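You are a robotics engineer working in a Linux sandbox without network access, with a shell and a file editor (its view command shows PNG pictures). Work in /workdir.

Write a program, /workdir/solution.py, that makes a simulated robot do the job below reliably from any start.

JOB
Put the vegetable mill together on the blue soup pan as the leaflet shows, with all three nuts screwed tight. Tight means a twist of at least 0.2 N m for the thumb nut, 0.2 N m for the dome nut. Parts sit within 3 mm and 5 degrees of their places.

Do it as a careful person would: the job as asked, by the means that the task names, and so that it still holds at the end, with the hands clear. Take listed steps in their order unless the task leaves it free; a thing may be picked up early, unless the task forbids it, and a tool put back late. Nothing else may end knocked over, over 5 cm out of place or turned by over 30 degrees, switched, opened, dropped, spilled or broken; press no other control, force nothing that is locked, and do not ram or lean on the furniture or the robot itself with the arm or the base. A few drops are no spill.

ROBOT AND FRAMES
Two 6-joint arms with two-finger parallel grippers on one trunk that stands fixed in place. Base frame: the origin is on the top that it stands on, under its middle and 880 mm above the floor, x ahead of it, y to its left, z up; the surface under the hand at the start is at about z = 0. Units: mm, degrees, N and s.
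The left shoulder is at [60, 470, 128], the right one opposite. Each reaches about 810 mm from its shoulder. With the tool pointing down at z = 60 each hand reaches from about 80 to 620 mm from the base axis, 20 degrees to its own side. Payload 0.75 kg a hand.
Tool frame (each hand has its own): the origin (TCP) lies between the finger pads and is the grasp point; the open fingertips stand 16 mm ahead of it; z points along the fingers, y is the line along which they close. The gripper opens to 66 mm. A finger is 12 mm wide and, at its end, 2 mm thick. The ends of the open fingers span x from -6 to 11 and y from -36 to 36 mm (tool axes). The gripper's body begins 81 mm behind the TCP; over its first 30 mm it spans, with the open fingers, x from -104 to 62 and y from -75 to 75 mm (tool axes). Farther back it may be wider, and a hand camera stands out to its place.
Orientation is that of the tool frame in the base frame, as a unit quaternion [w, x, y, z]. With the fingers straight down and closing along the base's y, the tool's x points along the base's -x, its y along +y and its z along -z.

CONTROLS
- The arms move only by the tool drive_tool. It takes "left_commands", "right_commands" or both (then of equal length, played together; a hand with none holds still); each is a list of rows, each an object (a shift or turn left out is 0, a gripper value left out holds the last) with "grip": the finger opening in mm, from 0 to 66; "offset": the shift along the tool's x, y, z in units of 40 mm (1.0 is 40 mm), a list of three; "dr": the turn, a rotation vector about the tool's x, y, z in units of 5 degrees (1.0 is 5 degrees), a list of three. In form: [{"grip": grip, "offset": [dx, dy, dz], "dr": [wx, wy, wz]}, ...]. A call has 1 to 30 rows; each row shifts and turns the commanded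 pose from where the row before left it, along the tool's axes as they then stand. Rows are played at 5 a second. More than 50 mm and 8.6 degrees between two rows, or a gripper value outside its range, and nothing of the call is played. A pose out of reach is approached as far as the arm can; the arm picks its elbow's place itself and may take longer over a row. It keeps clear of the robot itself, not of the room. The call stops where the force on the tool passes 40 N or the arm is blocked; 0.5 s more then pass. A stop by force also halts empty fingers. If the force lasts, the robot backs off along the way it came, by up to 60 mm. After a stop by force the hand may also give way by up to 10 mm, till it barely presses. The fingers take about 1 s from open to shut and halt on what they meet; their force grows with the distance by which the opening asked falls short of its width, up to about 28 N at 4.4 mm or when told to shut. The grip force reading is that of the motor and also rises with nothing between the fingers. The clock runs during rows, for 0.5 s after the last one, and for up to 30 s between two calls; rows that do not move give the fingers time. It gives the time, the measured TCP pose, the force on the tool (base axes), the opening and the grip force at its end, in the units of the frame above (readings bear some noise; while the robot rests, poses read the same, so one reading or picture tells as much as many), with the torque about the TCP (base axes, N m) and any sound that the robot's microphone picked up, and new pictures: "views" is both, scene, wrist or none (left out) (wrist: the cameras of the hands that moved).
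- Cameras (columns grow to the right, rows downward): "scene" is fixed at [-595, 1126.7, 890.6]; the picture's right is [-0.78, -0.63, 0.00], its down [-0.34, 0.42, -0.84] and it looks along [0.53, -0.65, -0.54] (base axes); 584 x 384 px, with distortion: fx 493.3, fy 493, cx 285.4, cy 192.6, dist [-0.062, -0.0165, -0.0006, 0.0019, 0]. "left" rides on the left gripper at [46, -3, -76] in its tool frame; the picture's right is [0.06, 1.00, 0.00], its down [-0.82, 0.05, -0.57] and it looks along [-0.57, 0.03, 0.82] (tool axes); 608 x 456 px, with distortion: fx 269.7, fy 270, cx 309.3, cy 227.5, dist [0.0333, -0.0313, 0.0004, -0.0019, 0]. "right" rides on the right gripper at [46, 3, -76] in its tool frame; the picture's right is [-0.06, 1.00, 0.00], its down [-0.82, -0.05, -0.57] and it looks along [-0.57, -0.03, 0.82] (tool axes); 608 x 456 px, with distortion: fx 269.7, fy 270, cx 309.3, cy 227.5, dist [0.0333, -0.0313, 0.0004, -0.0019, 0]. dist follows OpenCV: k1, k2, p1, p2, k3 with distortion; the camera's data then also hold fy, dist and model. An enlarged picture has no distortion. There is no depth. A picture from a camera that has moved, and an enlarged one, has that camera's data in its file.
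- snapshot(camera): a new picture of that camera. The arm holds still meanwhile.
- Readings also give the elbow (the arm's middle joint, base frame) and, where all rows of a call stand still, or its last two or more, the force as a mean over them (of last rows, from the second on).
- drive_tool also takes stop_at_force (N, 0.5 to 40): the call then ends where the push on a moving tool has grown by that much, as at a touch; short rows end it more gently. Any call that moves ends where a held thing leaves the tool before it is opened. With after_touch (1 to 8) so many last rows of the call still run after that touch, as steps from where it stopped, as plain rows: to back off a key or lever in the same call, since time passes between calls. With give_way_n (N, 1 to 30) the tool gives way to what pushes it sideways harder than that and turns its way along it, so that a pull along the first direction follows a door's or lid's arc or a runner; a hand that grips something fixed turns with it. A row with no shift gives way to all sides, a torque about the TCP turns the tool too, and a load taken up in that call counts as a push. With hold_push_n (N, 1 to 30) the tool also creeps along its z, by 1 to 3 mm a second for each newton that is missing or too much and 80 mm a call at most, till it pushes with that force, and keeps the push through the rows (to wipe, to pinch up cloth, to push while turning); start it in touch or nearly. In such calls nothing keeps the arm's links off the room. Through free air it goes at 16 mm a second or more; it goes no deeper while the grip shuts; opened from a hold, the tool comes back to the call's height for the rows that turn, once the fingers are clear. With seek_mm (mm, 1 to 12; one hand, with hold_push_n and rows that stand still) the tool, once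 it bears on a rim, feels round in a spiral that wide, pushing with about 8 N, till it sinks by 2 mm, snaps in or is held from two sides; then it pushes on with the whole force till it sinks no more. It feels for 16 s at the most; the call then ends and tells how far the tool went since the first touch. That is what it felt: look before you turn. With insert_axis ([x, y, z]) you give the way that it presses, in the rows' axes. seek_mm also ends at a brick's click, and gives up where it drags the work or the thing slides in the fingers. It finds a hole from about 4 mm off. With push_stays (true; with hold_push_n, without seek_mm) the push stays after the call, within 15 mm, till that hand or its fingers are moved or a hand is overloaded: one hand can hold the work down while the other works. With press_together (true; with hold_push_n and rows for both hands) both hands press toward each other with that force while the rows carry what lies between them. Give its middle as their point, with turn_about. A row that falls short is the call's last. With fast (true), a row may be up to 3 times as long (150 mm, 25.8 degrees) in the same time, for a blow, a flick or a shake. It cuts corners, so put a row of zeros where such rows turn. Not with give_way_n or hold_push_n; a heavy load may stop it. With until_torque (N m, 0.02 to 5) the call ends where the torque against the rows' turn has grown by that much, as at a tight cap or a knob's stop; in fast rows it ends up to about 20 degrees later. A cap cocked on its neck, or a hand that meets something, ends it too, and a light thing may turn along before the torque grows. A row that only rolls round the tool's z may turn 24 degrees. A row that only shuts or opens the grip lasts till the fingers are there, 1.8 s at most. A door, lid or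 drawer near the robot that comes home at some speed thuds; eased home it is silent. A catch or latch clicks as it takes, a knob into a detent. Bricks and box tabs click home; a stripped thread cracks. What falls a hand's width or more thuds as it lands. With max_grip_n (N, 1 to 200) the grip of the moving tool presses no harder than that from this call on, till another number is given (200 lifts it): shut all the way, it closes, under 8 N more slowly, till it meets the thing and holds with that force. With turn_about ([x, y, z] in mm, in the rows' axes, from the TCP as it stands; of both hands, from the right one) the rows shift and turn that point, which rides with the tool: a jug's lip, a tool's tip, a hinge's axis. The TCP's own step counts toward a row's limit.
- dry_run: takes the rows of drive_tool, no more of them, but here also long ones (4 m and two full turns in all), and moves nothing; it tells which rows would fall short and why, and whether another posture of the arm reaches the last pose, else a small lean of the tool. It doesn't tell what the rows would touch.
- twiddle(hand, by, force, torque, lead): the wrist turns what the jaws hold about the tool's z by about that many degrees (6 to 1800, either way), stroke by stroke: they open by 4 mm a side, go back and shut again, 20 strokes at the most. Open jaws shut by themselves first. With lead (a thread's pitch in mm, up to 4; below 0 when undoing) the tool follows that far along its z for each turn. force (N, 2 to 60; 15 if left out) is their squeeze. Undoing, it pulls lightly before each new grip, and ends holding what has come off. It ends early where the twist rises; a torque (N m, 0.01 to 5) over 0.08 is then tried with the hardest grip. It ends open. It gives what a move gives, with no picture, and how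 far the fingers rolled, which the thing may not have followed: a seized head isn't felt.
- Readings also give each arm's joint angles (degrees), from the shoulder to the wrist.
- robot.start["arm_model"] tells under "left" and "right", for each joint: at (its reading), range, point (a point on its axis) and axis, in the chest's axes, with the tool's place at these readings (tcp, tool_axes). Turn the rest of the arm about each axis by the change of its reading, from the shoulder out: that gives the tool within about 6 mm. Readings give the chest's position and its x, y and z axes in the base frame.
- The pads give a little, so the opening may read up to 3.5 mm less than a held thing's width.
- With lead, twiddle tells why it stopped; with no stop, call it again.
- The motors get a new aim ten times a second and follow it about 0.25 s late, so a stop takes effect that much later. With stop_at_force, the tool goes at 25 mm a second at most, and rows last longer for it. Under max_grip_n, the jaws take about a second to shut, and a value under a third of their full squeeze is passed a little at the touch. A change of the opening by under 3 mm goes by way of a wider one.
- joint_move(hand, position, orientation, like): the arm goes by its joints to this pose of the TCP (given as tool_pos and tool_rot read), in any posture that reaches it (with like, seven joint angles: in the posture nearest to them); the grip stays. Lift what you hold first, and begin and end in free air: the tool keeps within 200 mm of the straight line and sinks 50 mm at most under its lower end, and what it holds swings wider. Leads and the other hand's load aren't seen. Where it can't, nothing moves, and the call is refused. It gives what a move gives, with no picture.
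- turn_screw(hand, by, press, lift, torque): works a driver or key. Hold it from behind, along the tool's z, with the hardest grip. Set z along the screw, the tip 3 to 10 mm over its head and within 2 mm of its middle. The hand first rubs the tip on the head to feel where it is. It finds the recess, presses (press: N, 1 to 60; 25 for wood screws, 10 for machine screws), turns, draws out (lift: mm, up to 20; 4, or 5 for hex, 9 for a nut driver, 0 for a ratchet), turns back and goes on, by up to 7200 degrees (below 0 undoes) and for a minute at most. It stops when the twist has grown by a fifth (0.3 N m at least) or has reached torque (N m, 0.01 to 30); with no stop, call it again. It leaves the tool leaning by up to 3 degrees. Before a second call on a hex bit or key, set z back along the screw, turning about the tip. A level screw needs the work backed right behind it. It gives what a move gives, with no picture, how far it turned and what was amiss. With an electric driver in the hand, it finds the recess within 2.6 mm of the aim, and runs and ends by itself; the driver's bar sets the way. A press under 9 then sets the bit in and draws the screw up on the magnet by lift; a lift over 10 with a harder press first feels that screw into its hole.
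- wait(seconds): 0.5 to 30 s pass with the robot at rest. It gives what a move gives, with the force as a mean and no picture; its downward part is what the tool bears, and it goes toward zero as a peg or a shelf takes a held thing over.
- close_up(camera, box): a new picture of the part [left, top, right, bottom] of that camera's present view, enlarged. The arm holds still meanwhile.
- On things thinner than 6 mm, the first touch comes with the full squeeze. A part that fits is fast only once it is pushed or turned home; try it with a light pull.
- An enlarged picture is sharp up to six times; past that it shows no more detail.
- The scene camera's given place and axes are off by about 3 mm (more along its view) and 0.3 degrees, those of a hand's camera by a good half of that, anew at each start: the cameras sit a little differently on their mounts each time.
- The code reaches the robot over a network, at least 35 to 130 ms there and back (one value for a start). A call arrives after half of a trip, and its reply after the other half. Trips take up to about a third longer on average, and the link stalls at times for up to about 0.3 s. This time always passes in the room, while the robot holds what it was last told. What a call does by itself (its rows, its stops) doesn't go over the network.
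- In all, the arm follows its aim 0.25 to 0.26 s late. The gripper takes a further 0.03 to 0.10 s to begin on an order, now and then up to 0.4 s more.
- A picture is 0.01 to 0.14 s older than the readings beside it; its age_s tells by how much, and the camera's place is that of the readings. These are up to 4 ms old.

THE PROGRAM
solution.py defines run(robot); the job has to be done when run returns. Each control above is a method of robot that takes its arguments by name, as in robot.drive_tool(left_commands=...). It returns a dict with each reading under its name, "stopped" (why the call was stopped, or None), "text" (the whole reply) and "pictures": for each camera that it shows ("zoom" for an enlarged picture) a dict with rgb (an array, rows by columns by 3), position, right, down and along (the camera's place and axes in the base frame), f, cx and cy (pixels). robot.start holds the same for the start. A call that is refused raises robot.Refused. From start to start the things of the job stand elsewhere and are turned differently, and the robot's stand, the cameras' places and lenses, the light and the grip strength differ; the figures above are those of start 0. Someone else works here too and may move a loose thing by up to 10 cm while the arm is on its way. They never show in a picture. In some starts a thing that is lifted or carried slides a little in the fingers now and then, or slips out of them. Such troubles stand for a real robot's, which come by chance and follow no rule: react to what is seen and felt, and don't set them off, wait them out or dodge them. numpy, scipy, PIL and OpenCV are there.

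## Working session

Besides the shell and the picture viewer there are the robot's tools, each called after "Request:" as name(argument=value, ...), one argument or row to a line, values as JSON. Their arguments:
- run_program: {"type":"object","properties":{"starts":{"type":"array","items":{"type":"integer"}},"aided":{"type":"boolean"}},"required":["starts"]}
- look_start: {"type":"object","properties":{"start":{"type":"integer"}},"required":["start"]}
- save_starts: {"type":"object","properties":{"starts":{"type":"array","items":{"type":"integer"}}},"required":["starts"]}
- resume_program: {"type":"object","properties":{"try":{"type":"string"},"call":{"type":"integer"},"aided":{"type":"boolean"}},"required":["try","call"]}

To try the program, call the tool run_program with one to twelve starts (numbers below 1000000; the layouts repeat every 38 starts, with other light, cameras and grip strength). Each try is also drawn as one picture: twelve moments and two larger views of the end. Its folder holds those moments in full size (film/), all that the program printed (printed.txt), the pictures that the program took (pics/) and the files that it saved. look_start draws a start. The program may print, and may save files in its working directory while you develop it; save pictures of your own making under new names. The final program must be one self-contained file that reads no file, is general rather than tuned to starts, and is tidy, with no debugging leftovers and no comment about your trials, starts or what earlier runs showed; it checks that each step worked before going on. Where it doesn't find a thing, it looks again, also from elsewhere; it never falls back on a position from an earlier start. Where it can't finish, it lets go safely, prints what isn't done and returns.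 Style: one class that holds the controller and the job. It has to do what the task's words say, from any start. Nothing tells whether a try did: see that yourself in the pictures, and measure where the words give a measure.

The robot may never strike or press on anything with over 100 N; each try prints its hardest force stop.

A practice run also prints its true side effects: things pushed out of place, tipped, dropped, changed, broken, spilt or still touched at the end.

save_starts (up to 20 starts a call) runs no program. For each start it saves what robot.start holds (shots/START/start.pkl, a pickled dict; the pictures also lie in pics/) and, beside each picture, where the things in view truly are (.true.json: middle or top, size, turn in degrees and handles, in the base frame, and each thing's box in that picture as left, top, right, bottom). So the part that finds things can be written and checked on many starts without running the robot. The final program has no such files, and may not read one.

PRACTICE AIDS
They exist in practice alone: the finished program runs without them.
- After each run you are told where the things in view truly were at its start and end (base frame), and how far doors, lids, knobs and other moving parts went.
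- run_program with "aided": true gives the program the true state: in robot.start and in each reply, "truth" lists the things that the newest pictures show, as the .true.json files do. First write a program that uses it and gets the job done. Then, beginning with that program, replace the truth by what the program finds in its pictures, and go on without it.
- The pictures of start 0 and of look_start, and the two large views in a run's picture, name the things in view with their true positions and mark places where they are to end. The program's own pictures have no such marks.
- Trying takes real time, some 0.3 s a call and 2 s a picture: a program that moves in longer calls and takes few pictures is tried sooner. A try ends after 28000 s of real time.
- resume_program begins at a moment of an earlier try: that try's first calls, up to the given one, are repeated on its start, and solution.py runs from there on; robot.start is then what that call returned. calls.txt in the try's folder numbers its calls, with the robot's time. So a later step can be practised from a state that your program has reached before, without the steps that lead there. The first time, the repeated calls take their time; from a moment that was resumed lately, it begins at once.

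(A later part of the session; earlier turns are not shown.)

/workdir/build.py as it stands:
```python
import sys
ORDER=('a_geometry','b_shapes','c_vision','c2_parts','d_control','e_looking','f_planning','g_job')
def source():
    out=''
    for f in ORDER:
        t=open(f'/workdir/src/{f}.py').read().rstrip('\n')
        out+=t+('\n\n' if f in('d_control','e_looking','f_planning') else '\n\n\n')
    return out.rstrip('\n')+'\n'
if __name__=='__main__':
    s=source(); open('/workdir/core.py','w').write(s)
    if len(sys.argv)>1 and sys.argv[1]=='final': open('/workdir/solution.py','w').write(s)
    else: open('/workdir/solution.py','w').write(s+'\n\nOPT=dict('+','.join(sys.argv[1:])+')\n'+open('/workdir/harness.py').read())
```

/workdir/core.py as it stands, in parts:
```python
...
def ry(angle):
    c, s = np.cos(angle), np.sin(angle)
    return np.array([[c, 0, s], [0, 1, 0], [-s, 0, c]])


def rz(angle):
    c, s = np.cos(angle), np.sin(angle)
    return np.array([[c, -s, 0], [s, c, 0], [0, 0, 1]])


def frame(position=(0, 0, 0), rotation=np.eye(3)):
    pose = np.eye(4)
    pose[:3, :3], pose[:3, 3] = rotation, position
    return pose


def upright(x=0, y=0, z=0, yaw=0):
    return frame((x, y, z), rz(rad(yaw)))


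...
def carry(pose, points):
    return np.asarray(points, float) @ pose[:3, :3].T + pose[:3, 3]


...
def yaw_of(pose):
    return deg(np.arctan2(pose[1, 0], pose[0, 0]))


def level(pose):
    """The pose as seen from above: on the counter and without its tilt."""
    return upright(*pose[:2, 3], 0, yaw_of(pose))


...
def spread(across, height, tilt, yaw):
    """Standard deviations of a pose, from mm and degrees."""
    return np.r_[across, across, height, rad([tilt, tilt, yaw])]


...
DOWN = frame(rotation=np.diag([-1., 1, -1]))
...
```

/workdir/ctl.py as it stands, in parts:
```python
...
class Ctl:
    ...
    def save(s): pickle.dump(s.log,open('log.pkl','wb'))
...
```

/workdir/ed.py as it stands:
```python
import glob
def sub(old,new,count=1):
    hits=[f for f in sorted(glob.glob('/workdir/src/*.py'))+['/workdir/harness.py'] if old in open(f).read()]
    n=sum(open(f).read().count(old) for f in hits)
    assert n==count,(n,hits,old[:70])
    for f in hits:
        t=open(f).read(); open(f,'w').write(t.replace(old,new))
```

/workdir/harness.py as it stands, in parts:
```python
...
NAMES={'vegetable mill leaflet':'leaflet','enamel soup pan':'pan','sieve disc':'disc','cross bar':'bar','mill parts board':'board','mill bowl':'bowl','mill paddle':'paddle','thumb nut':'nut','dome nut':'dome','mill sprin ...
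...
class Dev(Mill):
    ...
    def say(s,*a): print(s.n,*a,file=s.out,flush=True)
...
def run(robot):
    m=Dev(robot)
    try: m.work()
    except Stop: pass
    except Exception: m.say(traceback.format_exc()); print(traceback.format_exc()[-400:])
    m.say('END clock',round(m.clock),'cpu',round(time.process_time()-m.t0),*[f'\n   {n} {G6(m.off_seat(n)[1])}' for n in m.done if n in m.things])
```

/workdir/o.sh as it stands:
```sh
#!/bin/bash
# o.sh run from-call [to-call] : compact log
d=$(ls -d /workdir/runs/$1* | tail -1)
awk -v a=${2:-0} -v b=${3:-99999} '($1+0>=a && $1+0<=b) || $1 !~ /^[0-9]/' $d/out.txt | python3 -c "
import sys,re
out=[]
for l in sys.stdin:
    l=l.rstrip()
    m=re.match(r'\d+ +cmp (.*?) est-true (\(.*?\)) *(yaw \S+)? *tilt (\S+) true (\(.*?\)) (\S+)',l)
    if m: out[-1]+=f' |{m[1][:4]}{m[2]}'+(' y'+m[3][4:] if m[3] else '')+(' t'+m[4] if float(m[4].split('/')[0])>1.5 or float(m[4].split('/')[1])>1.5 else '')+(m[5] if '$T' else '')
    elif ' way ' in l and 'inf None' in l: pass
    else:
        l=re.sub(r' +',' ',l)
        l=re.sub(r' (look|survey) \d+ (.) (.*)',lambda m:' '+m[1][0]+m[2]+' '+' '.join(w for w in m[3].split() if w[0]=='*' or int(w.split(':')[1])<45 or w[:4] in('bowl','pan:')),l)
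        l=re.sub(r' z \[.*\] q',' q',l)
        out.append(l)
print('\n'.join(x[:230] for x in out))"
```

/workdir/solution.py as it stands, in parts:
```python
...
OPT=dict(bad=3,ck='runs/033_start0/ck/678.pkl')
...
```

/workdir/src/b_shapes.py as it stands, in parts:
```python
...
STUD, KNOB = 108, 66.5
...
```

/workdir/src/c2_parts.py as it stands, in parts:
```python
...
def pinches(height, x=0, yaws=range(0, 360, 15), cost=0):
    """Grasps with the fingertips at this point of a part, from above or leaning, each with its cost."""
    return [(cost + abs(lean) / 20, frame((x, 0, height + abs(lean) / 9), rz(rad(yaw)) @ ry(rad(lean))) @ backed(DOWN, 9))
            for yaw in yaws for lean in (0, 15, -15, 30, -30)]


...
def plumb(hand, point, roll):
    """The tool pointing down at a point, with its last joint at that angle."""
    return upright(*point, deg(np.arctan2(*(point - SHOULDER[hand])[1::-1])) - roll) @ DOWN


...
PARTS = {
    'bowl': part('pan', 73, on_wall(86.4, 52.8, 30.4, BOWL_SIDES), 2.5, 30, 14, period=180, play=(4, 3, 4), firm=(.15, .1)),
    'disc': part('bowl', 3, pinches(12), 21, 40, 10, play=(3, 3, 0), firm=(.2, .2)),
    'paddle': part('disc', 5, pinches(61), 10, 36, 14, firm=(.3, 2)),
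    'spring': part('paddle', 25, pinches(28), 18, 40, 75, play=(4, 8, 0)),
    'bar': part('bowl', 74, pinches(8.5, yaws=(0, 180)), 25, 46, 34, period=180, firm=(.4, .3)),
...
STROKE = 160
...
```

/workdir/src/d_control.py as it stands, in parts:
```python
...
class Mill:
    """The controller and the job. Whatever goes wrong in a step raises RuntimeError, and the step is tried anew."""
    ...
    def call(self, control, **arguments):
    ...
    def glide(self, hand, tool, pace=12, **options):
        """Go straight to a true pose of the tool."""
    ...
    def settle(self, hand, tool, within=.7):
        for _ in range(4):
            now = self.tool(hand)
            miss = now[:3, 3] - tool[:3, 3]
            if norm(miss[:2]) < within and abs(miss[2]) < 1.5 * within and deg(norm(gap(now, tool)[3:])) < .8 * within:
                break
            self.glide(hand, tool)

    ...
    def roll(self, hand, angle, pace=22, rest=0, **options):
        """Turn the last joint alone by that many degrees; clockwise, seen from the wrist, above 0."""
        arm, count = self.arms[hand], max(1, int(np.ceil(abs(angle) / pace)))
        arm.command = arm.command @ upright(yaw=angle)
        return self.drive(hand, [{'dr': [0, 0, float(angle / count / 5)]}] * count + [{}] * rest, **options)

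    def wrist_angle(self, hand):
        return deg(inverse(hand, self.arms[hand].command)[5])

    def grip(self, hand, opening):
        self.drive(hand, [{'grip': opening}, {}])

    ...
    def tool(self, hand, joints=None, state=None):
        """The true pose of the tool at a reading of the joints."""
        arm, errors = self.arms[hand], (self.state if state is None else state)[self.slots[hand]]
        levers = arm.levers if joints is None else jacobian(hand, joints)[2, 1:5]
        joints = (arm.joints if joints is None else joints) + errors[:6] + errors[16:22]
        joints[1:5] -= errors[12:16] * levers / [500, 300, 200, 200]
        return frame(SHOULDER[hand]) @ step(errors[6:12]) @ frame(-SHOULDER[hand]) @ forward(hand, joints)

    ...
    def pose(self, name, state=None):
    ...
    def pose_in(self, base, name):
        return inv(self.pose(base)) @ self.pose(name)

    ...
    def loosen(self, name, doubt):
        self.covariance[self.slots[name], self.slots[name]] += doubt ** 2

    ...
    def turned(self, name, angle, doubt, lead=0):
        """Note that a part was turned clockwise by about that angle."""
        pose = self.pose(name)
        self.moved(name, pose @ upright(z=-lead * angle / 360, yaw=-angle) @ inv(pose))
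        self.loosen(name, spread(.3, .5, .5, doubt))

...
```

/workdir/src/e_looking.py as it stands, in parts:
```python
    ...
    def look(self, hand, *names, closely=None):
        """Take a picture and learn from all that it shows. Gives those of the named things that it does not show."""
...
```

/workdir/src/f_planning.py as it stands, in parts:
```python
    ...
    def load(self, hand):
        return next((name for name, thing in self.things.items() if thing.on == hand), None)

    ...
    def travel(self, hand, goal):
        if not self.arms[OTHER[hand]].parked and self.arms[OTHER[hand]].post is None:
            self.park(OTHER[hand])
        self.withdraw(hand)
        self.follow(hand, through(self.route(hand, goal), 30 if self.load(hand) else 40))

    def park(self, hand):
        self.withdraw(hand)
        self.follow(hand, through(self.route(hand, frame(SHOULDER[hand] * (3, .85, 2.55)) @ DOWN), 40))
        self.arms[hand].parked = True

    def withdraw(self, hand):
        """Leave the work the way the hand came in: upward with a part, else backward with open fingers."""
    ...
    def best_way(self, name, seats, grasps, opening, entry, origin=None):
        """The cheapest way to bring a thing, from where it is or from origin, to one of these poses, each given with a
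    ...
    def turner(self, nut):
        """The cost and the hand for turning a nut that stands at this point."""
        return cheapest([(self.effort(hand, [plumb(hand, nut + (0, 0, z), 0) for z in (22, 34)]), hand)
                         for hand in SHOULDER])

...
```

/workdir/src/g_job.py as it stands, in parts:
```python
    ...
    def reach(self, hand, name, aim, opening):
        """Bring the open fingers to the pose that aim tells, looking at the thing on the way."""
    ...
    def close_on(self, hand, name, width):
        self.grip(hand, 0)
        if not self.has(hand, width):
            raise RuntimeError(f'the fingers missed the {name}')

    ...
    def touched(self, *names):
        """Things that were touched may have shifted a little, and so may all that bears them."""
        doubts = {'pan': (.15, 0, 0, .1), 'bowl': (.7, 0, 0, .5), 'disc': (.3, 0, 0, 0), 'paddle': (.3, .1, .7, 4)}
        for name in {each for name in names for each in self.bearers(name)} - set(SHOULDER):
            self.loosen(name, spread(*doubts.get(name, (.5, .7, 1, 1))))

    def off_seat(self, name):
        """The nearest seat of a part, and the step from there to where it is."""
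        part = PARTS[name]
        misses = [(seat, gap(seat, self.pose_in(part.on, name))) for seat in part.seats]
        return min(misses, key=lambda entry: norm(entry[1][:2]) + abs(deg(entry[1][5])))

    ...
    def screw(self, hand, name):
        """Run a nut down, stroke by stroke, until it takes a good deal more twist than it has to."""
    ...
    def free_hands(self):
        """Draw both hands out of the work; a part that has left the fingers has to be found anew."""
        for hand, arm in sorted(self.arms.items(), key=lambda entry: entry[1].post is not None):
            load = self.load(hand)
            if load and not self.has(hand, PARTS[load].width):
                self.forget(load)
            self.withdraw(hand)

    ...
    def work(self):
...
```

```bash
cd /workdir; python3 - <<'E'
from ed import sub
sub("""    try: m.work()
""","""    try: exec(open('/workdir/'+OPT['xp']).read(),{**globals(),'m':m}) if OPT.get('xp') else m.work()
""")
E
cat > xp.py <<'E'
def tr(tag):
    r=m.call('snapshot',camera='scene')
    m.say(tag,[(NAMES.get(x['name']),x['yaw'],x['centre']) for x in r['truth'] if NAMES.get(x['name']) in('crank','paddle','bowl','dome','bar')])
tr('start')
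r=m.call('close_up',camera='scene',box=[295,55,405,170])
Image.fromarray(r['pictures']['zoom']['rgb']).save('leaf_scene.png')
_,hand,grasp,_=m.best_way('crank',[(0,m.pose('crank'))],pinches(33,KNOB),42,10)
m.reach(hand,'crank',lambda:m.pose('crank')@grasp,42)
m.grip(hand,0); tr('gripped')
for a in (-3,-3,-3,-3,-3,3,3,3,3,3,3,3,3):
    P=level(m.pose('paddle')); T=m.tool(hand)
    m.glide(hand,P@upright(yaw=a)@inv(P)@T,4); tr('turn %d f %s'%(a,m.__dict__['f_'+hand]))
m.withdraw(hand); tr('end')
m.park(hand)
L=m.pose('leaflet')
m.travel('right',frame((300,-150,300),rz(rad(-90))@ry(rad(-45)))@DOWN)
r=m.call('snapshot',camera='right')
Image.fromarray(r['pictures']['right']['rgb']).save('leaf0.png')
E
python3 build.py "xp='xp.py'" "ck='runs/034_start0/ck/958.pkl'"; grep -n "KNOB\b.*=" src/b_shapes.py | head -3; sed -n 1,169p src/b_shapes.py
```

```text
112:STUD, KNOB = 108, 66.5
# ---------------------------------------------------------------- shapes
# An edge is an array of points with their tangents. A tube (end, radius, end, radius, samples) shows two edges
# that depend on the eye. Skins (cone bands) and blocks (convex, as planes) hide what lies behind them.

def curve(points):
    tangents = points[2:] - points[:-2]
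    return np.c_[points[1:-1], tangents / norm(tangents, axis=1, keepdims=True)]


def ring(radius, z, count, x=0, span=(0, 360), flute=0, rise=0):
    share = (np.arange(-1, count + 1) + .5) / count
    angle = rad(span[0] + share * (span[1] - span[0]))
    radius = radius - flute * np.cos(12 * angle)
    return curve(np.c_[x + radius * np.cos(angle), radius * np.sin(angle), z + rise * share])


def line(a, b, count):
    return curve(np.linspace(a, b, count + 2))


def oblong(x0, x1, y0, y1, z, along_x, along_y, corner=0):
    return np.vstack([line((x0 + corner, y, z), (x1 - corner, y, z), along_x) for y in (y0, y1)]
                     + [line((x, y0 + corner, z), (x, y1 - corner, z), along_y) for x in (x0, x1)])


def post(r0, z0, r1, z1, count, x=0):
    return (x, 0, z0), r0, (x, 0, z1), r1, count


def flanks(eye, a, ra, b, rb, count):
    a, b = np.array(a, float), np.array(b, float)
    axis = (b - a) / norm(b - a)
    height = (eye - a) @ axis
    out = eye - a - height * axis
    cosine = (ra + (rb - ra) * height / norm(b - a)) / (norm(out) + 1e-6)
    if abs(cosine) > .95:
        return np.zeros((0, 6))
    sides = [(cosine * out + s * np.sqrt(1 - cosine ** 2) * np.cross(axis, out)) / norm(out) for s in (1, -1)]
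    return np.vstack([line(a + ra * side, b + rb * side, count) for side in sides])


def lathe(*profile, x=0):
    return [(x, *a, b[0], b[1] + 1e-3) for a, b in zip(profile, profile[1:])]


def box(x0, x1, y0, y1, z0, z1, shrink=.3):
    return np.c_[np.r_[-np.eye(3), np.eye(3)], np.array([-x0, -y0, -z0, x1, y1, z1]) - shrink]


def hull(points, grow=0):
    planes = ConvexHull(points).equations
    return np.c_[planes[:, :3], grow - planes[:, 3]]


def shape(edges, tubes=(), skins=(), blocks=(), filling=()):
    """A thing's model; its cloud is a thin set of points on it for keeping clear of it."""
    edges = np.vstack(edges)
    cloud = np.vstack([edges, *filling, *(flanks(np.array([900, 700, 0.]), *tube) for tube in tubes)])[:, :3]
    cloud = cloud[np.unique(np.floor(cloud / 6), axis=0, return_index=True)[1]]
    return SimpleNamespace(edges=edges, tubes=tubes, skins=np.array(skins, float), blocks=blocks, cloud=cloud)


def hidden(points, eye, model):
    """Which points the model hides from the eye."""
    distance = norm(eye - points, axis=1, keepdims=True)
    ray = (eye - points) / distance
    points, result = points + ray, np.zeros(len(points), bool)
    with np.errstate(all='ignore'):
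        if len(model.skins):
            centre, r0, z0, r1, z1 = model.skins.T
            x, y, z = points[:, :1] - centre, points[:, 1:2], points[:, 2:] - z0
            radius, growth = r0 + (r1 - r0) / (z1 - z0) * z, (r1 - r0) / (z1 - z0) * ray[:, 2:]
            a = ray[:, :1] ** 2 + ray[:, 1:2] ** 2 - growth ** 2
            b = x * ray[:, :1] + y * ray[:, 1:2] - radius * growth
            root = np.sqrt(b * b - a * (x * x + y * y - radius ** 2))
            for way in ((root - b) / a, (-root - b) / a):
                share = (z + way * ray[:, 2:]) / (z1 - z0)
                result |= ((way > 0) & (way < distance) & (share >= 0) & (share <= 1)).any(1)
        for planes in model.blocks:
            slope = ray @ planes[:, :3].T
            way = (planes[:, 3] - points @ planes[:, :3].T) / slope
            enter, leave = np.where(slope < 0, way, 0).max(1), np.where(slope >= 0, way, 1e9).min(1)
            result |= np.maximum(enter, 0) < np.minimum(leave, distance[:, 0])
    return result


def fingers(opening):
    """The fingers as the hand's camera sees them, in the tool frame."""
    edges, blocks = [], []
    for side in (1, -1):
        tip = np.array([(7.3, .2, 16.5), (-1.4, 0, 16.5), (-22, 5, -52), (7.3, 2, 16.5), (19, 22, -40),
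                        (19, 4, -37), (-22, 24, -55), (-25, 6, -60)])
        root = np.array([(x, y, z) for y in (3.5, 27)
                         for x, z in ((19, -36), (25, -40), (27, -47), (20, -58), (-20, -60), (-20, -75), (10, -75))])
        tip, root = [(points + [0, opening / 2, 0]) * [1, side, 1] for points in (tip, root)]
        edges += [line(tip[0], tip[1], 6), line(tip[1], tip[2], 24), line(tip[3], .3 * tip[3] + .7 * tip[4], 16)]
        blocks += [hull(tip, 2), hull(root, 1.7)]
    return shape(edges, blocks=blocks)


def gripper(opening):
    """The room that the gripper takes, as blocks in the tool frame."""
    finger = np.array([(x, opening / 2 + y, z) for z, xs, thick in ((16, (-4, 9), 2.5), (-45, (-22, 27), 25),
                                                                    (-81, (-22, 22), 28))
                       for x in xs for y in (0, thick)])
    return [hull(finger), hull(finger * [1, -1, 1]), box(-30, 30, -75, 75, -110, -81), box(30, 64, -14, 14, -97, -73),
            box(-104, -30, -24, 24, -140, -81), box(-35, 35, -35, 35, -235, -110)]


# Each part has its origin at its foot, on its axis; that of the crank is under its square hole.
BOTH = (1, -1)
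STUD, KNOB = 108, 66.5
NUTS = ('nut 1', 'nut 2')
PAGE = np.array([[1, 0, 0], [0, .5, -.866], [0, .866, .5]])
SHAPES = {
    'pan': shape(
        [ring(87.8, 85, 120), ring(82.7, 85, 120), ring(83.4, 6, 60)],
        [post(83.2, 10, 86.7, 75, 14)] + [((s * 108.8, -15, 68.6), 4.2, (s * 108.8, 15, 68.6), 4.2, 12) for s in BOTH]
        + [((s * 90, t * 23, 67.7), 4.2, (s * 106, t * 20, 67.6), 4.2, 6) for s in BOTH for t in BOTH],
        lathe((0, 3), (80.2, 3), (83, 83.5), (87.2, 83.5), (82.2, 0)),
        filling=[ring(85, z, 60) for z in (30, 58)]),
    'bowl': shape(
        [ring(98.1, 70, 120), ring(94.8, 70, 120), ring(49.8, 2.9, 80), ring(61.1, 11.9, 60), ring(92.2, 14.7, 80)]
        + [oblong(x, x + 30, -13.9, 13.9, 74.1, 10, 10) for x in (93, -123)]
        + [ring(2.2, 94, 6, s * STUD) for s in BOTH] + [oblong(-11, 11, -184.4, -113, z, 4, 16, 5) for z in (72.6, 61)],
        [post(2.8, 77, 2.8, 92, 6, s * STUD) for s in BOTH],
        lathe((50.3, 0), (50.3, 2.6), (61.4, 2.6), (61.6, 11.6), (95.1, 69.7), (97.6, 69.7), (64.1, 14.4), (91.7, 14.4))
        + [skin for s in BOTH for skin in lathe((2.6, 73), (2.6, 92), x=s * STUD)],
        [box(x, x + 30, -13.9, 13.9, 70, 74.1) for x in (93, -123)] + [box(-11, 11, -184.4, -113, 61, 72.6)],
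        [ring(61 + .587 * (z - 12), z, 60) for z in (26, 41, 56)]),
    'board': shape([oblong(-137.5, 137.5, -125, 125, z, 40, 40, 4) for z in (9, 0)],
                   blocks=[box(-137.3, 137.3, -124.8, 124.8, 0, 8.8)]),
    'leaflet': shape(
        [oblong(-210, 210, 2, 308, 0, 40, 30) @ np.kron(np.eye(2), PAGE.T)],
        blocks=[hull([PAGE @ (x, y, z) for x in (-209, 209) for y in (1, 296) for z in (-.5, -3)])],
        filling=[line((x, -9, -15), (x, 162, 281), 17) for x in range(-210, 211, 20)]
        + [line((x, 0, 0), (x, 193, 0), 12) for x in (-210, 210)]),
    'disc': shape([ring(60, 3, 100), ring(11.1, 18, 30), ring(4.2, 18, 20)], [post(11.1, 4, 11.1, 17, 6)],
                  lathe((59.5, 0), (59.5, 2.5), (10.8, 2.5), (10.8, 17.5), (0, 17.5))),
    'paddle': shape(
        [ring(10.8, 25.5, 24), ring(5.5, 78.4, 16), ring(2.1, 100.5, 6), ring(56, 3.6, 70, span=(-90, -360), rise=20.8),
         line((0, -12, 22), (0, -56, 3.2), 36), line((12, 0, 24.2), (56, 0, 24.4), 36), oblong(-3.7, 3.7, -3.7, 3.7, 89, 5, 5)]
        + [line((s * 3.7, t * 3.7, 79.5), (s * 3.7, t * 3.7, 89), 4) for s in BOTH for t in BOTH],
        [post(5.5, 27.5, 5.5, 78.4, 16), post(2.9, 90, 2.9, 98, 5)],
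        lathe((10.5, 25.2), (5.2, 25.2), (5.2, 78.1), (0, 78.1), (2.5, 89), (2.5, 99), (0, 99)),
        [box(-3.7, 3.7, -3.7, 3.7, 70, 89)]
        + [hull([rz(rad(-90 - angle)) @ point for angle in range(first, first + 46, 15)
                 for point in ((12, 0, 20), (55, 0, 2 + .077 * angle))]) for first in range(0, 270, 45)],
        [ring(30, 22, 16), ring(4, 0, 4)]),
    'spring': shape([ring(8.9, 38.3, 24), ring(7.2, 38.6, 24), ring(8.9, 3, 24)], [post(8.9, 1, 8.9, 39, 16)],
                    lathe((7, 0), (8.5, 0), (8.5, 36))),
    'bar': shape([oblong(-122, 122, -12.9, 12.9, z, 40, 5, 7) for z in (7.7, .3)] + [ring(6.1, 8, 24)]
                 + [ring(3.6, 8, 16, s * STUD) for s in BOTH], blocks=[box(-122, 122, -12.9, 12.9, .5, 7.5)]),
    'nut': shape([ring(13, z, 48, flute=.45) for z in (16, 5.1)] + [ring(3.1, 16, 16)],
                 skins=lathe((12.5, 5.1), (12.5, 15.7), (0, 15.7))),
    'crank': shape(
        [oblong(-4, 4, -4, 4, 11.1, 5, 5), ring(7.8, 11.1, 12, KNOB), ring(11.4, 44.2, 16, KNOB), ring(7.1, 50, 14, KNOB)]
        + [line((0, s * 10.5, z), (KNOB, s * 10.5, z), 20) for s in BOTH for z in (11.1, 0)]
        + [ring(10.5, z, 10, x, span) for z in (11.1, 0) for x, span in ((-1.8, (90, 270)), (68, (-90, 90)))],
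        [post(7.8, 11.1, 11.4, 30, 8, KNOB), post(11.4, 30, 11.4, 44.2, 4, KNOB)],
        lathe((7.5, 11.1), (11.1, 30), (11.1, 44.2), (6.8, 49.7), (0, 49.7), x=KNOB)
        + [skin for x in (-1.8, 68) for skin in lathe((10.1, 0), (10.1, 10.8), (0, 10.8), x=x)],
        [box(0, KNOB, -10.5, 10.5, 0, 11.1)]),
    'dome': shape([ring(12.5, .4, 48, flute=.4), ring(12.4, 13.5, 36), ring(11, 17.3, 36)], [post(12.8, 2, 12.8, 12, 5)],
                  lathe((12, .4), (12, 12.5), (10.7, 17), (0, 17)), filling=[ring(4, 20, 4)]),
}
SHAPES['nut 1'] = SHAPES['nut 2'] = SHAPES.pop('nut')
```

Request:
resume_program(
  try="034_start0",
  call=958,
  aided=true,
)

```text
start 0: the program ran to its end; ended at 1284 s after 5 calls; force stops 0; side effects: none; picture: runs/035_start0/film.png
truly, at the start (base frame, mm): enamel soup pan middle [360.0, 220.0, 43.0], turned -90.0 degrees; mill bowl middle [313.0, 549.0, 47.0], turned -154.0 degrees; sieve disc middle [288.0, 20.0, 18.0], turned 90.0 degrees; mill paddle middle [432.0, 20.0, 62.0], turned 90.0 degrees; mill spring middle [475.0, -138.0, 29.0], turned 90.0 degrees; cross bar middle [360.0, -83.0, 25.0], turned 0.0 degrees; mill crank middle [88.0, -71.0, 25.0], turned -55.0 degrees; thumb nut middle [428.0, -138.0, 17.0], turned 90.0 degrees; thumb nut middle [380.0, -138.0, 17.0], turned 90.0 degrees; dome nut middle [242.0, -132.0, 19.0], turned -36.0 degrees; mill parts board middle [360.0, -38.0, 13.0], turned -90.0 degrees; switch middle [552.0, -232.0, 22.0], turned to -7.0 degrees (shut -7.0, open 7.0); vegetable mill leaflet middle [322.0, -421.0, 133.0], turned -96.0 degrees; lid middle [669.0, -220.0, 120.0], turned to -0.0 degrees (shut 0.0, open 88.0); switch middle [614.0, 242.0, 20.0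], turned to -7.0 degrees (shut -7.0, open 7.0); reamer middle [670.0, 40.0, 171.0], turned to 0.0 degrees (shut 0.0, open 90.0)
truly, at the end (base frame, mm): enamel soup pan middle [361.0, 219.0, 43.0], turned -89.0 degrees; mill bowl middle [405.0, 219.0, 120.0], turned 88.0 degrees; sieve disc middle [361.0, 222.0, 85.0], turned 116.0 degrees; mill paddle middle [361.0, 222.0, 131.0], turned 53.0 degrees; mill spring middle [362.0, 222.0, 126.0], turned 166.0 degrees; cross bar middle [361.0, 222.0, 151.0], turned 88.0 degrees; mill crank middle [378.0, 252.0, 182.0], turned 60.0 degrees; thumb nut middle [365.0, 329.0, 163.0], turned -57.0 degrees; dome nut middle [361.0, 223.0, 180.0], turned 150.0 degrees; vegetable mill leaflet middle [322.0, -421.0, 133.0], turned -96.0 degrees; switch middle [614.0, 242.0, 20.0], turned to -7.0 degrees (shut -7.0, open 7.0); raclette pan middle [644.0, 314.0, 47.0], turned -90.0 degrees; raclette pan middle [644.0, 426.0, 47.0], turned -90.0 degrees; raclette grill middle [690.0, 370.0, 59.0], turned -90.0 degrees; reamer middle [670.0, 40.0, 171.0], turned to 0.0 degrees (shut 0.0, open 90.0); mill parts board middle [360.0, -38.0, 13.0], turned -90.0 degrees
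truly, parts that move: switch turns from -7 (shut) to 7 (open) degrees: -7 at the start, -7 to -7 on the way, -7 at the end; lid turns from 0 (shut) to 88 (open) degrees: -0 at the start, -0 to -0 on the way, -0 at the end; switch turns from -7 (shut) to 7 (open) degrees: -7 at the start, -7 to -7 on the way, -7 at the end; reamer turns from 0 (shut) to 90 (open) degrees: 0 at the start, 0 to 0 on the way, 0 at the end; switch turns from -7 (shut) to 7 (open) degrees: -7 at the start, -7 to -7 on the way, -7 at the end; third upper bench drawer from the left slides from 0 (shut) to 405 (open) mm: 0 at the start, 0 to 0 on the way, 0 at the end; fourth upper bench drawer from the left slides from 0 (shut) to 405 (open) mm: 0 at the start, 0 to 0 on the way, 0 at the end; third lower bench drawer from the left slides from 0 (shut) to 405 (open) mm: -0 at the start, -0 to -0 on the way, -0 at the end
 (most recent call last):
  File "solution.py", line 1813, in run
    try: exec(open('/workdir/'+OPT['xp']).read(),{**globals(),'m':m}) if OPT.get('xp') else m.work()
         ~~~~^^^^^^^^^^^^^^^^^^^^^^^^^^^^^^^^^^^^^^^^^^^^^^^^^^^^^^^^
  File "<string>", line 8, in <module>
  File "solution.py", line 1403, in reach
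    raise RuntimeError(f'the {name} has moved')
RuntimeError: the crank has moved
```

```bash
cd /workdir; cat runs/035_start0/out.txt | cut -c1-250 | head -30; tail -12 runs/035_start0/calls.txt | cut -c1-200; tail -5 runs/034_start0/calls.txt | cut -c1-200;
```

```text
959 start [('bowl', 88.0, [405.0, 219.0, 120.0]), ('paddle', 53.0, [361.0, 222.0, 131.0]), ('bar', 88.0, [361.0, 222.0, 151.0]), ('crank', 60.0, [378.0, 252.0, 182.0]), ('dome', 150.0, [361.0, 223.0, 180.0])]
960   way crank 0.0 left (66 0 42) lean 0 (365 222 159)
961   route l (366 288 251) z [227, 275, 275, 250] q (-32 -0 86 1 95 -1) 0.0s
963   look 963 l *cran:75 padd:89 bowl:64 nut2:34 bar:37
963      cmp crank est-true (3.7 -1.0 3.0) yaw -1 tilt 1.6/1 true (361 223 157) 60.0
963 Traceback (most recent call last):
  File "solution.py", line 1813, in run
    try: exec(open('/workdir/'+OPT['xp']).read(),{**globals(),'m':m}) if OPT.get('xp') else m.work()
         ~~~~^^^^^^^^^^^^^^^^^^^^^^^^^^^^^^^^^^^^^^^^^^^^^^^^^^^^^^^^
  File "<string>", line 8, in <module>
  File "solution.py", line 1403, in reach
    raise RuntimeError(f'the {name} has moved')
RuntimeError: the crank has moved

963 END clock 1284 cpu 3 
   bowl (0.8 0.3 1.0 0.2 -0.1 -0.8) 
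   disc (-0.1 0.5 -0.1 0.0 0.4 -2.8) 
   paddle (0.1 -0.3 -0.3 -1.5 1.0 -5.4) 
   spring (-0.4 -0.1 0.4 -0.2 0.1 0.6) 
   bar (0.9 -0.1 -0.5 -0.9 -0.2 -0.2) 
   nut 1 (0.1 0.1 -0.2 -0.1 -0.0 5.6) 
   nut 2 (-0.4 -0.1 -0.1 -0.3 0.8 4.4) 
   crank (-0.7 -0.9 0.2 0.6 -0.1 8.6) 
   dome (-0.3 1.3 1.2 -0.4 -1.3 -2.4)
952 1268.8 s snapshot
953 1269.1 s close_up
954 1270.9 s drive_tool
955 1274.5 s drive_tool
956 1278.3 s drive_tool
957 1278.4 s snapshot
958 1278.7 s close_up
959 1278.8 s snapshot
960 1278.9 s close_up
961 1280.8 s drive_tool
962 1284.0 s drive_tool
963 1284.1 s snapshot
956 1278.8 s drive_tool
957 1278.9 s snapshot
958 1279.2 s close_up
959 1283.1 s drive_tool
960 1283.9 s drive_tool
```

View /workdir/runs/035_start0/leaf_scene.png

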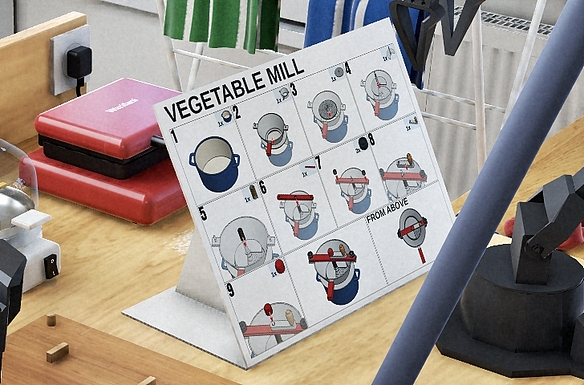

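```bash
cd /workdir; cat > xp.py <<'E'
def tr(tag):
    r=m.call('snapshot',camera='scene')
    m.say(tag,[(NAMES.get(x['name']),x['yaw']) for x in r['truth'] if NAMES.get(x['name']) in('crank','paddle','bowl','dome')])
tr('start')
m.turned('paddle',23,3)
_,hand,grasp,_=m.best_way('crank',[(0,m.pose('crank'))],pinches(33,KNOB),42,10)
m.reach(hand,'crank',lambda:m.pose('crank')@grasp,42)
m.grip(hand,0); tr('gripped')
for a in (-3,-3,-3,-3,-3,-3,3,3,3,3,3,3,3,3):
    P=level(m.pose('paddle')); T=m.tool(hand)
    m.glide(hand,P@upright(yaw=a)@inv(P)@T,4); tr('turn %d f %s'%(a,m.__dict__['f_'+hand]))
m.withdraw(hand); tr('end')
E
python3 build.py "xp='xp.py'" "ck='runs/034_start0/ck/958.pkl'"
```

```text
(no output)
```

Request:
resume_program(
  try="034_start0",
  call=958,
  aided=true,
)

```text
start 0: the program ran to its end; ended at 1310 s after 46 calls; force stops 0; side effects: none; picture: runs/036_start0/film.png
truly, at the start (base frame, mm): enamel soup pan middle [360.0, 220.0, 43.0], turned -90.0 degrees; mill bowl middle [313.0, 549.0, 47.0], turned -154.0 degrees; sieve disc middle [288.0, 20.0, 18.0], turned 90.0 degrees; mill paddle middle [432.0, 20.0, 62.0], turned 90.0 degrees; mill spring middle [475.0, -138.0, 29.0], turned 90.0 degrees; cross bar middle [360.0, -83.0, 25.0], turned 0.0 degrees; mill crank middle [88.0, -71.0, 25.0], turned -55.0 degrees; thumb nut middle [428.0, -138.0, 17.0], turned 90.0 degrees; thumb nut middle [380.0, -138.0, 17.0], turned 90.0 degrees; dome nut middle [242.0, -132.0, 19.0], turned -36.0 degrees; mill parts board middle [360.0, -38.0, 13.0], turned -90.0 degrees; switch middle [552.0, -232.0, 22.0], turned to -7.0 degrees (shut -7.0, open 7.0); vegetable mill leaflet middle [322.0, -421.0, 133.0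], turned -96.0 degrees; lid middle [669.0, -220.0, 120.0], turned to -0.0 degrees (shut 0.0, open 88.0); switch middle [614.0, 242.0, 20.0], turned to -7.0 degrees (shut -7.0, open 7.0); reamer middle [670.0, 40.0, 171.0], turned to 0.0 degrees (shut 0.0, open 90.0)
truly, at the end (base frame, mm): enamel soup pan middle [361.0, 219.0, 43.0], turned -89.0 degrees; mill bowl middle [405.0, 219.0, 120.0], turned 88.0 degrees; sieve disc middle [361.0, 221.0, 85.0], turned 116.0 degrees; mill paddle middle [361.0, 222.0, 131.0], turned 60.0 degrees; mill spring middle [362.0, 223.0, 126.0], turned 173.0 degrees; cross bar middle [361.0, 222.0, 151.0], turned 88.0 degrees; mill crank middle [375.0, 253.0, 182.0], turned 66.0 degrees; thumb nut middle [357.0, 113.0, 163.0], turned -72.0 degrees; thumb nut middle [365.0, 329.0, 163.0], turned -57.0 degrees; dome nut middle [361.0, 223.0, 180.0], turned 156.0 degrees; vegetable mill leaflet middle [322.0, -421.0, 133.0], turned -96.0 degrees; switch middle [614.0, 242.0, 20.0], turned to -7.0 degrees (shut -7.0, open 7.0); raclette pan middle [644.0, 314.0, 47.0], turned -90.0 degrees; raclette grill middle [690.0, 370.0, 59.0], turned -90.0 degrees; raclette pan middle [644.0, 426.0, 47.0], turned -90.0 degrees; mill parts board middle [360.0, -38.0, 13.0], turned -90.0 degrees
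truly, parts that move: switch turns from -7 (shut) to 7 (open) degrees: -7 at the start, -7 to -7 on the way, -7 at the end; lid turns from 0 (shut) to 88 (open) degrees: -0 at the start, -0 to -0 on the way, -0 at the end; switch turns from -7 (shut) to 7 (open) degrees: -7 at the start, -7 to -7 on the way, -7 at the end; reamer turns from 0 (shut) to 90 (open) degrees: 0 at the start, 0 to 0 on the way, 0 at the end; sandwich press switch turns from -7 (shut) to 7 (open) degrees: -7 at the start, -7 to -7 on the way, -7 at the end; lever turns from 0 (shut) to 85 (open) degrees: 0.1 at the start, 0.1 to 0.1 on the way, 0.1 at the end; second upper bench drawer from the left slides from 0 (shut) to 405 (open) mm: 0 at the start, 0 to 0 on the way, 0 at the end; arm turns from 80 (shut) to 0 (open) degrees: 79.9 at the start, 79.9 to 79.9 on the way, 79.9 at the end
```

```bash
cd /workdir; cat runs/036_start0/out.txt | grep -v "cmp\|look" | cut -c1-200 | head -30
```

```text
959 start [('bowl', 88.0), ('paddle', 53.0), ('crank', 60.0), ('dome', 150.0)]
959   way crank 0.0 left (66 0 42) lean 0 (365 221 159)
960   route l (390 282 251) z [227, 275, 275, 251] q (-31 4 81 2 96 -7) 0.0s
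971   settle 4 (-0.4 0.2 0.1 -0.2 -0.0 -0.4)
973 gripped [('bowl', 88.0), ('paddle', 53.0), ('crank', 60.0), ('dome', 150.0)]
975 turn -3 f [-7.4  4.3 -1.6] [('bowl', 88.0), ('paddle', 51.0), ('crank', 57.0), ('dome', 147.0)]
977 turn -3 f [-7.6  3.1 -1.2] [('bowl', 88.0), ('paddle', 48.0), ('crank', 54.0), ('dome', 145.0)]
979 turn -3 f [-7.1  3.3 -1.1] [('bowl', 88.0), ('paddle', 45.0), ('crank', 51.0), ('dome', 141.0)]
981 turn -3 f [-8.1  4.2 -2.7] [('bowl', 88.0), ('paddle', 42.0), ('crank', 48.0), ('dome', 138.0)]
983 turn -3 f [-7.6  4.7 -1.8] [('bowl', 88.0), ('paddle', 39.0), ('crank', 45.0), ('dome', 135.0)]
985 turn -3 f [-8.1  4.  -1. ] [('bowl', 88.0), ('paddle', 36.0), ('crank', 42.0), ('dome', 132.0)]
987 turn 3 f [ 9.1 -5.9  3.3] [('bowl', 88.0), ('paddle', 39.0), ('crank', 45.0), ('dome', 135.0)]
989 turn 3 f [ 9.4 -6.2  2.5] [('bowl', 88.0), ('paddle', 41.0), ('crank', 48.0), ('dome', 138.0)]
991 turn 3 f [ 8.7 -5.5  1.5] [('bowl', 88.0), ('paddle', 44.0), ('crank', 51.0), ('dome', 141.0)]
993 turn 3 f [ 9.6 -6.4  3.1] [('bowl', 88.0), ('paddle', 47.0), ('crank', 54.0), ('dome', 144.0)]
995 turn 3 f [ 9.4 -5.3  3.5] [('bowl', 88.0), ('paddle', 50.0), ('crank', 57.0), ('dome', 147.0)]
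997 turn 3 f [ 9.4 -4.9  1.8] [('bowl', 88.0), ('paddle', 53.0), ('crank', 60.0), ('dome', 150.0)]
999 turn 3 f [ 9.8 -5.5  2. ] [('bowl', 88.0), ('paddle', 57.0), ('crank', 63.0), ('dome', 154.0)]
1001 turn 3 f [ 9.1 -3.4  2.2] [('bowl', 88.0), ('paddle', 60.0), ('crank', 66.0), ('dome', 156.0)]
1004 end [('bowl', 88.0), ('paddle', 60.0), ('crank', 66.0), ('dome', 156.0)]
1004 END clock 1310 cpu 3 
   bowl (0.8 0.3 1.0 0.2 -0.1 -0.9) 
   disc (-0.0 0.5 -0.1 0.0 0.5 -2.8) 
   paddle (-0.3 -0.4 -1.5 -1.0 1.5 -2.1) 
   spring (-0.4 -0.1 0.4 -0.2 0.1 0.6) 
   bar (0.9 -0.1 -0.5 -1.0 -0.2 -0.2) 
   nut 1 (0.1 0.0 -0.2 -0.1 0.0 5.6) 
   nut 2 (-0.4 -0.1 -0.1 -0.3 0.8 4.4) 
   crank (-0.7 -0.9 0.5 0.4 -1.1 6.1) 
   dome (-0.4 1.1 1.2 -0.2 -1.2 -3.3)
```

```bash
cd /workdir; cat > tt.py <<'E'
import sys,pickle,glob,re
from harness_names import NAMES
run=sorted(glob.glob(f'/workdir/runs/{sys.argv[1]}*'))[-1]
want=sys.argv[2].split(','); a=int(sys.argv[3]) if len(sys.argv)>3 else 0; b=int(sys.argv[4]) if len(sys.argv)>4 else 99999
last=None
for n in sorted(int(re.findall(r'p(\d+)\.pkl',f)[0]) for f in glob.glob(run+'/r/p*.pkl')):
    if a<=n<=b:
        t=pickle.load(open(f'{run}/r/p{n}.pkl','rb'))[3] or []
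        s=' '.join(f"{w}:{x['yaw']:.0f}"+(f"/t{x['tilt']}" if x['tilt'] else '')+('(%d %d %d)'%(*x['centre'][:2],x['foot_top_z'][0]) if len(sys.argv)>5 else '') for w in want for x in t if NAMES.get(x['name'])==w)
        if s!=last: print(n,s)
        last=s
E
grep "^NAMES" harness.py > harness_names.py; python3 tt.py 034 bowl,paddle,crank,dome; python3 tt.py 033 bowl,paddle,crank,dome 600
```

```text
681 bowl:86 paddle:-139/t1 crank:-139/t6 dome:-36
690 bowl:86 paddle:-139/t1 crank:-139/t6 dome:-37/t1
693 bowl:86 paddle:-139/t1 crank:-139/t6 dome:-126/t4
696 bowl:86 paddle:-139/t1 crank:-139/t6 dome:-126/t2
706 bowl:86 paddle:-139/t1 crank:-139/t6 dome:-126/t1
710 bowl:86 paddle:-139/t1 crank:-139/t7 dome:83/t1
712 bowl:86 paddle:-139/t1 crank:-139/t7 dome:83
726 bowl:86 paddle:-139/t1 crank:-139/t7 dome:82/t1
736 bowl:86 paddle:-139 crank:-139/t6 dome:83
740 bowl:86 paddle:-139/t1 crank:-139/t7 dome:83/t1
775 bowl:86 paddle:-145/t1 crank:-145/t8 dome:126/t1
786 bowl:86 paddle:-146/t1 crank:-146/t8 dome:167/t1
795 bowl:87 paddle:-146/t1 crank:-146/t8 dome:-152/t1
804 bowl:87 paddle:-143/t1 crank:-143/t8 dome:-107/t1
813 bowl:87 paddle:-141/t1 crank:-141/t6 dome:-66/t1
823 bowl:86 paddle:-144/t1 crank:-141/t2 dome:-25/t1
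842 bowl:86 paddle:-149 crank:-143 dome:10
866 bowl:93 paddle:-154/t2 crank:-148/t2 dome:-53/t2
876 bowl:93 paddle:-154/t2 crank:-148/t2 dome:-52/t2
890 bowl:93 paddle:88 crank:95 dome:-170
907 bowl:93 paddle:81/t1 crank:87/t1 dome:-178/t1
935 bowl:94 paddle:82/t1 crank:88/t1 dome:-176/t1
937 bowl:90 paddle:78/t1 crank:84/t1 dome:180/t1
939 bowl:89 paddle:78/t1 crank:84/t1 dome:179/t1
941 bowl:89 paddle:77/t1 crank:83/t1 dome:179/t1
636 bowl:86 paddle:-139 crank:-55 dome:-36
654 bowl:86 paddle:-139 crank:-139/t1 dome:-36
674 bowl:86 paddle:-139/t1 crank:-139 dome:-36
678 bowl:86 paddle:-139/t1 crank:-139/t6 dome:-36
690 bowl:86 paddle:-139/t1 crank:-139/t6 dome:-36/t1
693 bowl:86 paddle:-139/t1 crank:-139/t6 dome:-139/t2
696 bowl:86 paddle:-139/t1 crank:-139/t6 dome:-139/t1
710 bowl:86 paddle:-139/t1 crank:-139/t7 dome:-138/t29
724 bowl:86 paddle:-139/t1 crank:-139/t7 dome:-138/t28
726 bowl:86 paddle:-139/t1 crank:-139/t7 dome:-139/t1
728 bowl:86 paddle:-139/t1 crank:-139/t7 dome:-140/t2
736 bowl:86 paddle:-140/t1 crank:-140/t7 dome:-140/t1
740 bowl:86 paddle:-140/t2 crank:-140/t7 dome:-140/t2
772 bowl:86 paddle:-147/t1 crank:-147/t8 dome:-95/t1
781 bowl:86 paddle:-151 crank:-151/t7 dome:-54
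790 bowl:85 paddle:103/t1 crank:103/t6 dome:-12/t1
797 bowl:85 paddle:-121 crank:-120/t4 dome:30
804 bowl:85 paddle:50 crank:50/t6 dome:70
811 bowl:85 paddle:95 crank:98/t3 dome:110
819 bowl:85 paddle:86 crank:88/t3 dome:148
828 bowl:85 paddle:-99 crank:-96/t2 dome:-172
837 bowl:85 paddle:-58 crank:-58/t6 dome:-131
842 bowl:85 paddle:-17 crank:-17/t6 dome:-90
851 bowl:85 paddle:25/t2 crank:25/t7 dome:-49/t2
858 bowl:85 paddle:167/t1 crank:167/t6 dome:-2/t1
866 bowl:86 paddle:-152/t2 crank:-152/t6 dome:39/t2
873 bowl:86 paddle:-109 crank:-105/t2 dome:79
```

```bash
cd /workdir; ./o.sh 034 678 758 | grep -v " route \| way " | cut -c1-200
```

```text
678 STEP fasten dome try 0 clock 882 cpu 0
681 ll *dome:64 |dome(2.0 1.5 0.8)
683 ll *dome:68 |dome(1.8 1.5 1.7)
685 ll *dome:67 |dome(1.9 1.6 1.6)
687 settle 1 (-0.0 -0.5 -0.4 0.1 -0.1 -0.0)
688 closed dome 24.8
690 ll *dome:76 leaf:43 |dome(2.2 2.3 1.4)
690 INHAND dome (-1.3 0.8 0.6 -0.0 -0.4 0.0)
693 ll bowl:79 *dome:62 *padd:96 |dome(4.5 3.1 2.2) t1.3/4 |padd(5.1 2.8 1.3) y0
695 settle 2 (0.3 -0.2 -0.2 -0.0 0.2 0.1)
697 ll bowl:78 *dome:64 *padd:98
697 ll *dome:81 *padd:92 |dome(5.6 2.2 0.4) t2.1/2 |padd(5.1 2.8 1.2) y0
701 settle 4 (-0.2 -0.2 -0.6 0.0 0.0 0.0)
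705 SINK (1.3 -0.4 3.8 -0.3 -0.2 0.1) 6.1/2 4.2/-2 3.9/3
706 ll bowl:79 *dome:65 |dome(4.8 2.2 1.1)
706 TROUBLE the dome does not go home @ ['fasten', 'install', 'place']
707 STEP fasten dome try 1 clock 924 cpu 4
707 seated dome False (0.2 1.0 32.1 0.5 0.2 0.7)
710 ll bowl:68 *dome:71 *padd:94 |dome(4.0 1.9 0.6) t1.7/1 |padd(5.3 2.5 1.2) y-0
711 settle 1 (-1.4 1.0 -1.6 0.2 -0.1 0.1)
713 ll bowl:69 *dome:72 *padd:94
713 ll *dome:83 *padd:94 |dome(5.0 1.9 0.3) |padd(5.3 2.3 1.2) y-0
716 settle 3 (0.2 -0.5 -0.3 0.0 0.1 0.2)
720 SINK (0.9 -1.0 4.3 0.2 0.3 -0.2) 4.6/3 4.6/7 4.4/4
721 ll bowl:68 *dome:74 |dome(4.2 1.5 0.5)
721 TROUBLE the dome does not go home @ ['fasten', 'install', 'place']
722 STEP fasten dome try 2 clock 941 cpu 5
722 seated dome False (-0.7 0.5 30.3 0.8 -0.7 0.1)
724 ll bowl:68 *dome:73 *padd:96 |dome(4.6 1.5 0.5) |padd(5.3 1.8 1.2) y0
725 settle 1 (-0.2 -0.5 -0.7 -0.1 -0.0 -0.2)
727 ll bowl:70 *dome:72 *padd:96
727 ll *dome:84 *padd:93 |dome(4.2 1.6 0.9) |padd(5.2 1.6 1.2) y-0
731 settle 4 (0.3 0.1 0.5 -0.1 -0.4 0.1)
735 SINK (-0.7 0.0 -1.3 0.1 -0.2 -0.3) 5.0/2 2.7/3 -1.2/2 -1.3/7
736 ll bowl:65 *dome:76 |dome(4.8 0.8 0.8)
740 ll bowl:68 *dome:55 |dome(5.3 2.0 0.3) t2.3/1
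740 seated dome True (-0.3 0.3 5.6 -1.7 0.4 1.6)
745 lr *cran:69 bowl:62 pan:68 |cran(6.5 3.6 9.7) y-1 t6.6/7
747 lr *cran:73 bowl:64 pan:77 |cran(6.8 3.8 7.8) y-1 t5.5/7
749 lr *cran:69 bowl:58 pan:78 |cran(6.4 4.0 8.6) y-1 t6.0/7
754 settle 4 (-0.5 0.1 0.4 0.1 -0.1 0.2)
755 post (-0.5 0.1 0.4 0.1 -0.1 0.2) (-0.9 0.1 -0.0 -0.0 0.1 0.3)
 bowl (0.8 0.3 1.0 0.2 -0.1 -0.8)
 disc (0.2 0.4 -0.1 0.0 0.4 -2.8)
 paddle (0.3 -0.2 -1.3 -1.1 1.0 -2.3)
 spring (-0.4 -0.1 0.4 -0.2 0.1 0.6)
 bar (0.9 -0.1 -0.5 -0.9 -0.2 -0.2)
 nut 1 (0.1 0.1 -0.2 -0.1 -0.0 5.6)
 nut 2 (-0.4 -0.1 -0.2 -0.3 0.8 4.4)
 crank (-0.8 -0.8 -0.1 0.9 -1.5 6.3)
 dome (-0.4 1.3 1.2 -0.4 -1.3 -2.4)
```

```bash
cd /workdir; python3 - <<'E'
from ed import sub
sub("""            self.touched(*watched)
            if not tight:
                self.roll(hand, -STROKE - self.wrist_angle(hand))
""","""            self.touched(*watched)
            if tight:
                self.loosen('bowl', spread(1, 0, 0, 4))
            else:
                self.roll(hand, -STROKE - self.wrist_angle(hand))
""")
sub("""            if tight and self.off_seat(name)[1][2] < 2.5:
                return self.withdraw(hand)
""","""            if tight and self.off_seat(name)[1][2] < 2.5:
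                return
""")
sub('''    def spin(self, yaw, within):
        """Turn the crank to this yaw by its dome nut: clockwise, so that the nut only gets tighter."""
        for _ in range(12):
            angle = (yaw_of(self.pose('crank')) - yaw + within) % 360 - within
''','''    def crank_lead(self):
        """How many degrees the crank is turned on the paddle's square."""
        return deg(self.off_seat('crank')[1][5])

    def centre_square(self, hand):
        """Tightening drives the paddle's square to the end of its play in the crank: bring it back by the nut."""
        self.settle(hand, plumb(hand, carry(self.pose('dome'), (0, 0, 21.5)), 0), 1)
        self.close_on(hand, 'dome', PARTS['dome'].width)
        for _ in range(10):
            self.loosen('crank', spread(.2, .1, .3, 2))
            self.look(hand, 'crank', 'paddle')
            if self.crank_lead() < -20:
                break
            self.roll(hand, -3, rest=2)

    def spin(self, yaw, within):
        """Turn the crank to this yaw in the bowl by its dome nut: clockwise, so that the nut only gets tighter."""
        for _ in range(12):
            angle = (yaw_of(self.pose_in('bowl', 'crank')) - yaw + within) % 360 - within
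''')
sub("""            self.spin(yaw, 6)
""","""            self.spin(yaw - yaw_of(self.pose('bowl')), 6)
""")
sub("""        self.screw(self.turner(self.pose(name)[:3, 3])[1], name)
        self.free_hands()
""","""        hand = self.turner(self.pose(name)[:3, 3])[1]
        self.screw(hand, name)
        if name == 'dome':
            self.centre_square(hand)
        self.free_hands()
""")
sub("self.spin(yaw_of(self.pose('bowl')), 3)","self.spin(self.crank_lead() / 2, 2)")
sub("""    def slide(s,name,goal,*a):""","""    def crank_lead(s):
        r=Mill.crank_lead(s); s.say('  lead %.1f'%r); return r
    def slide(s,name,goal,*a):""")
E
python3 build.py bad=3 "ck='runs/034_start0/ck/722.pkl'"
```

```text
(no output)
```

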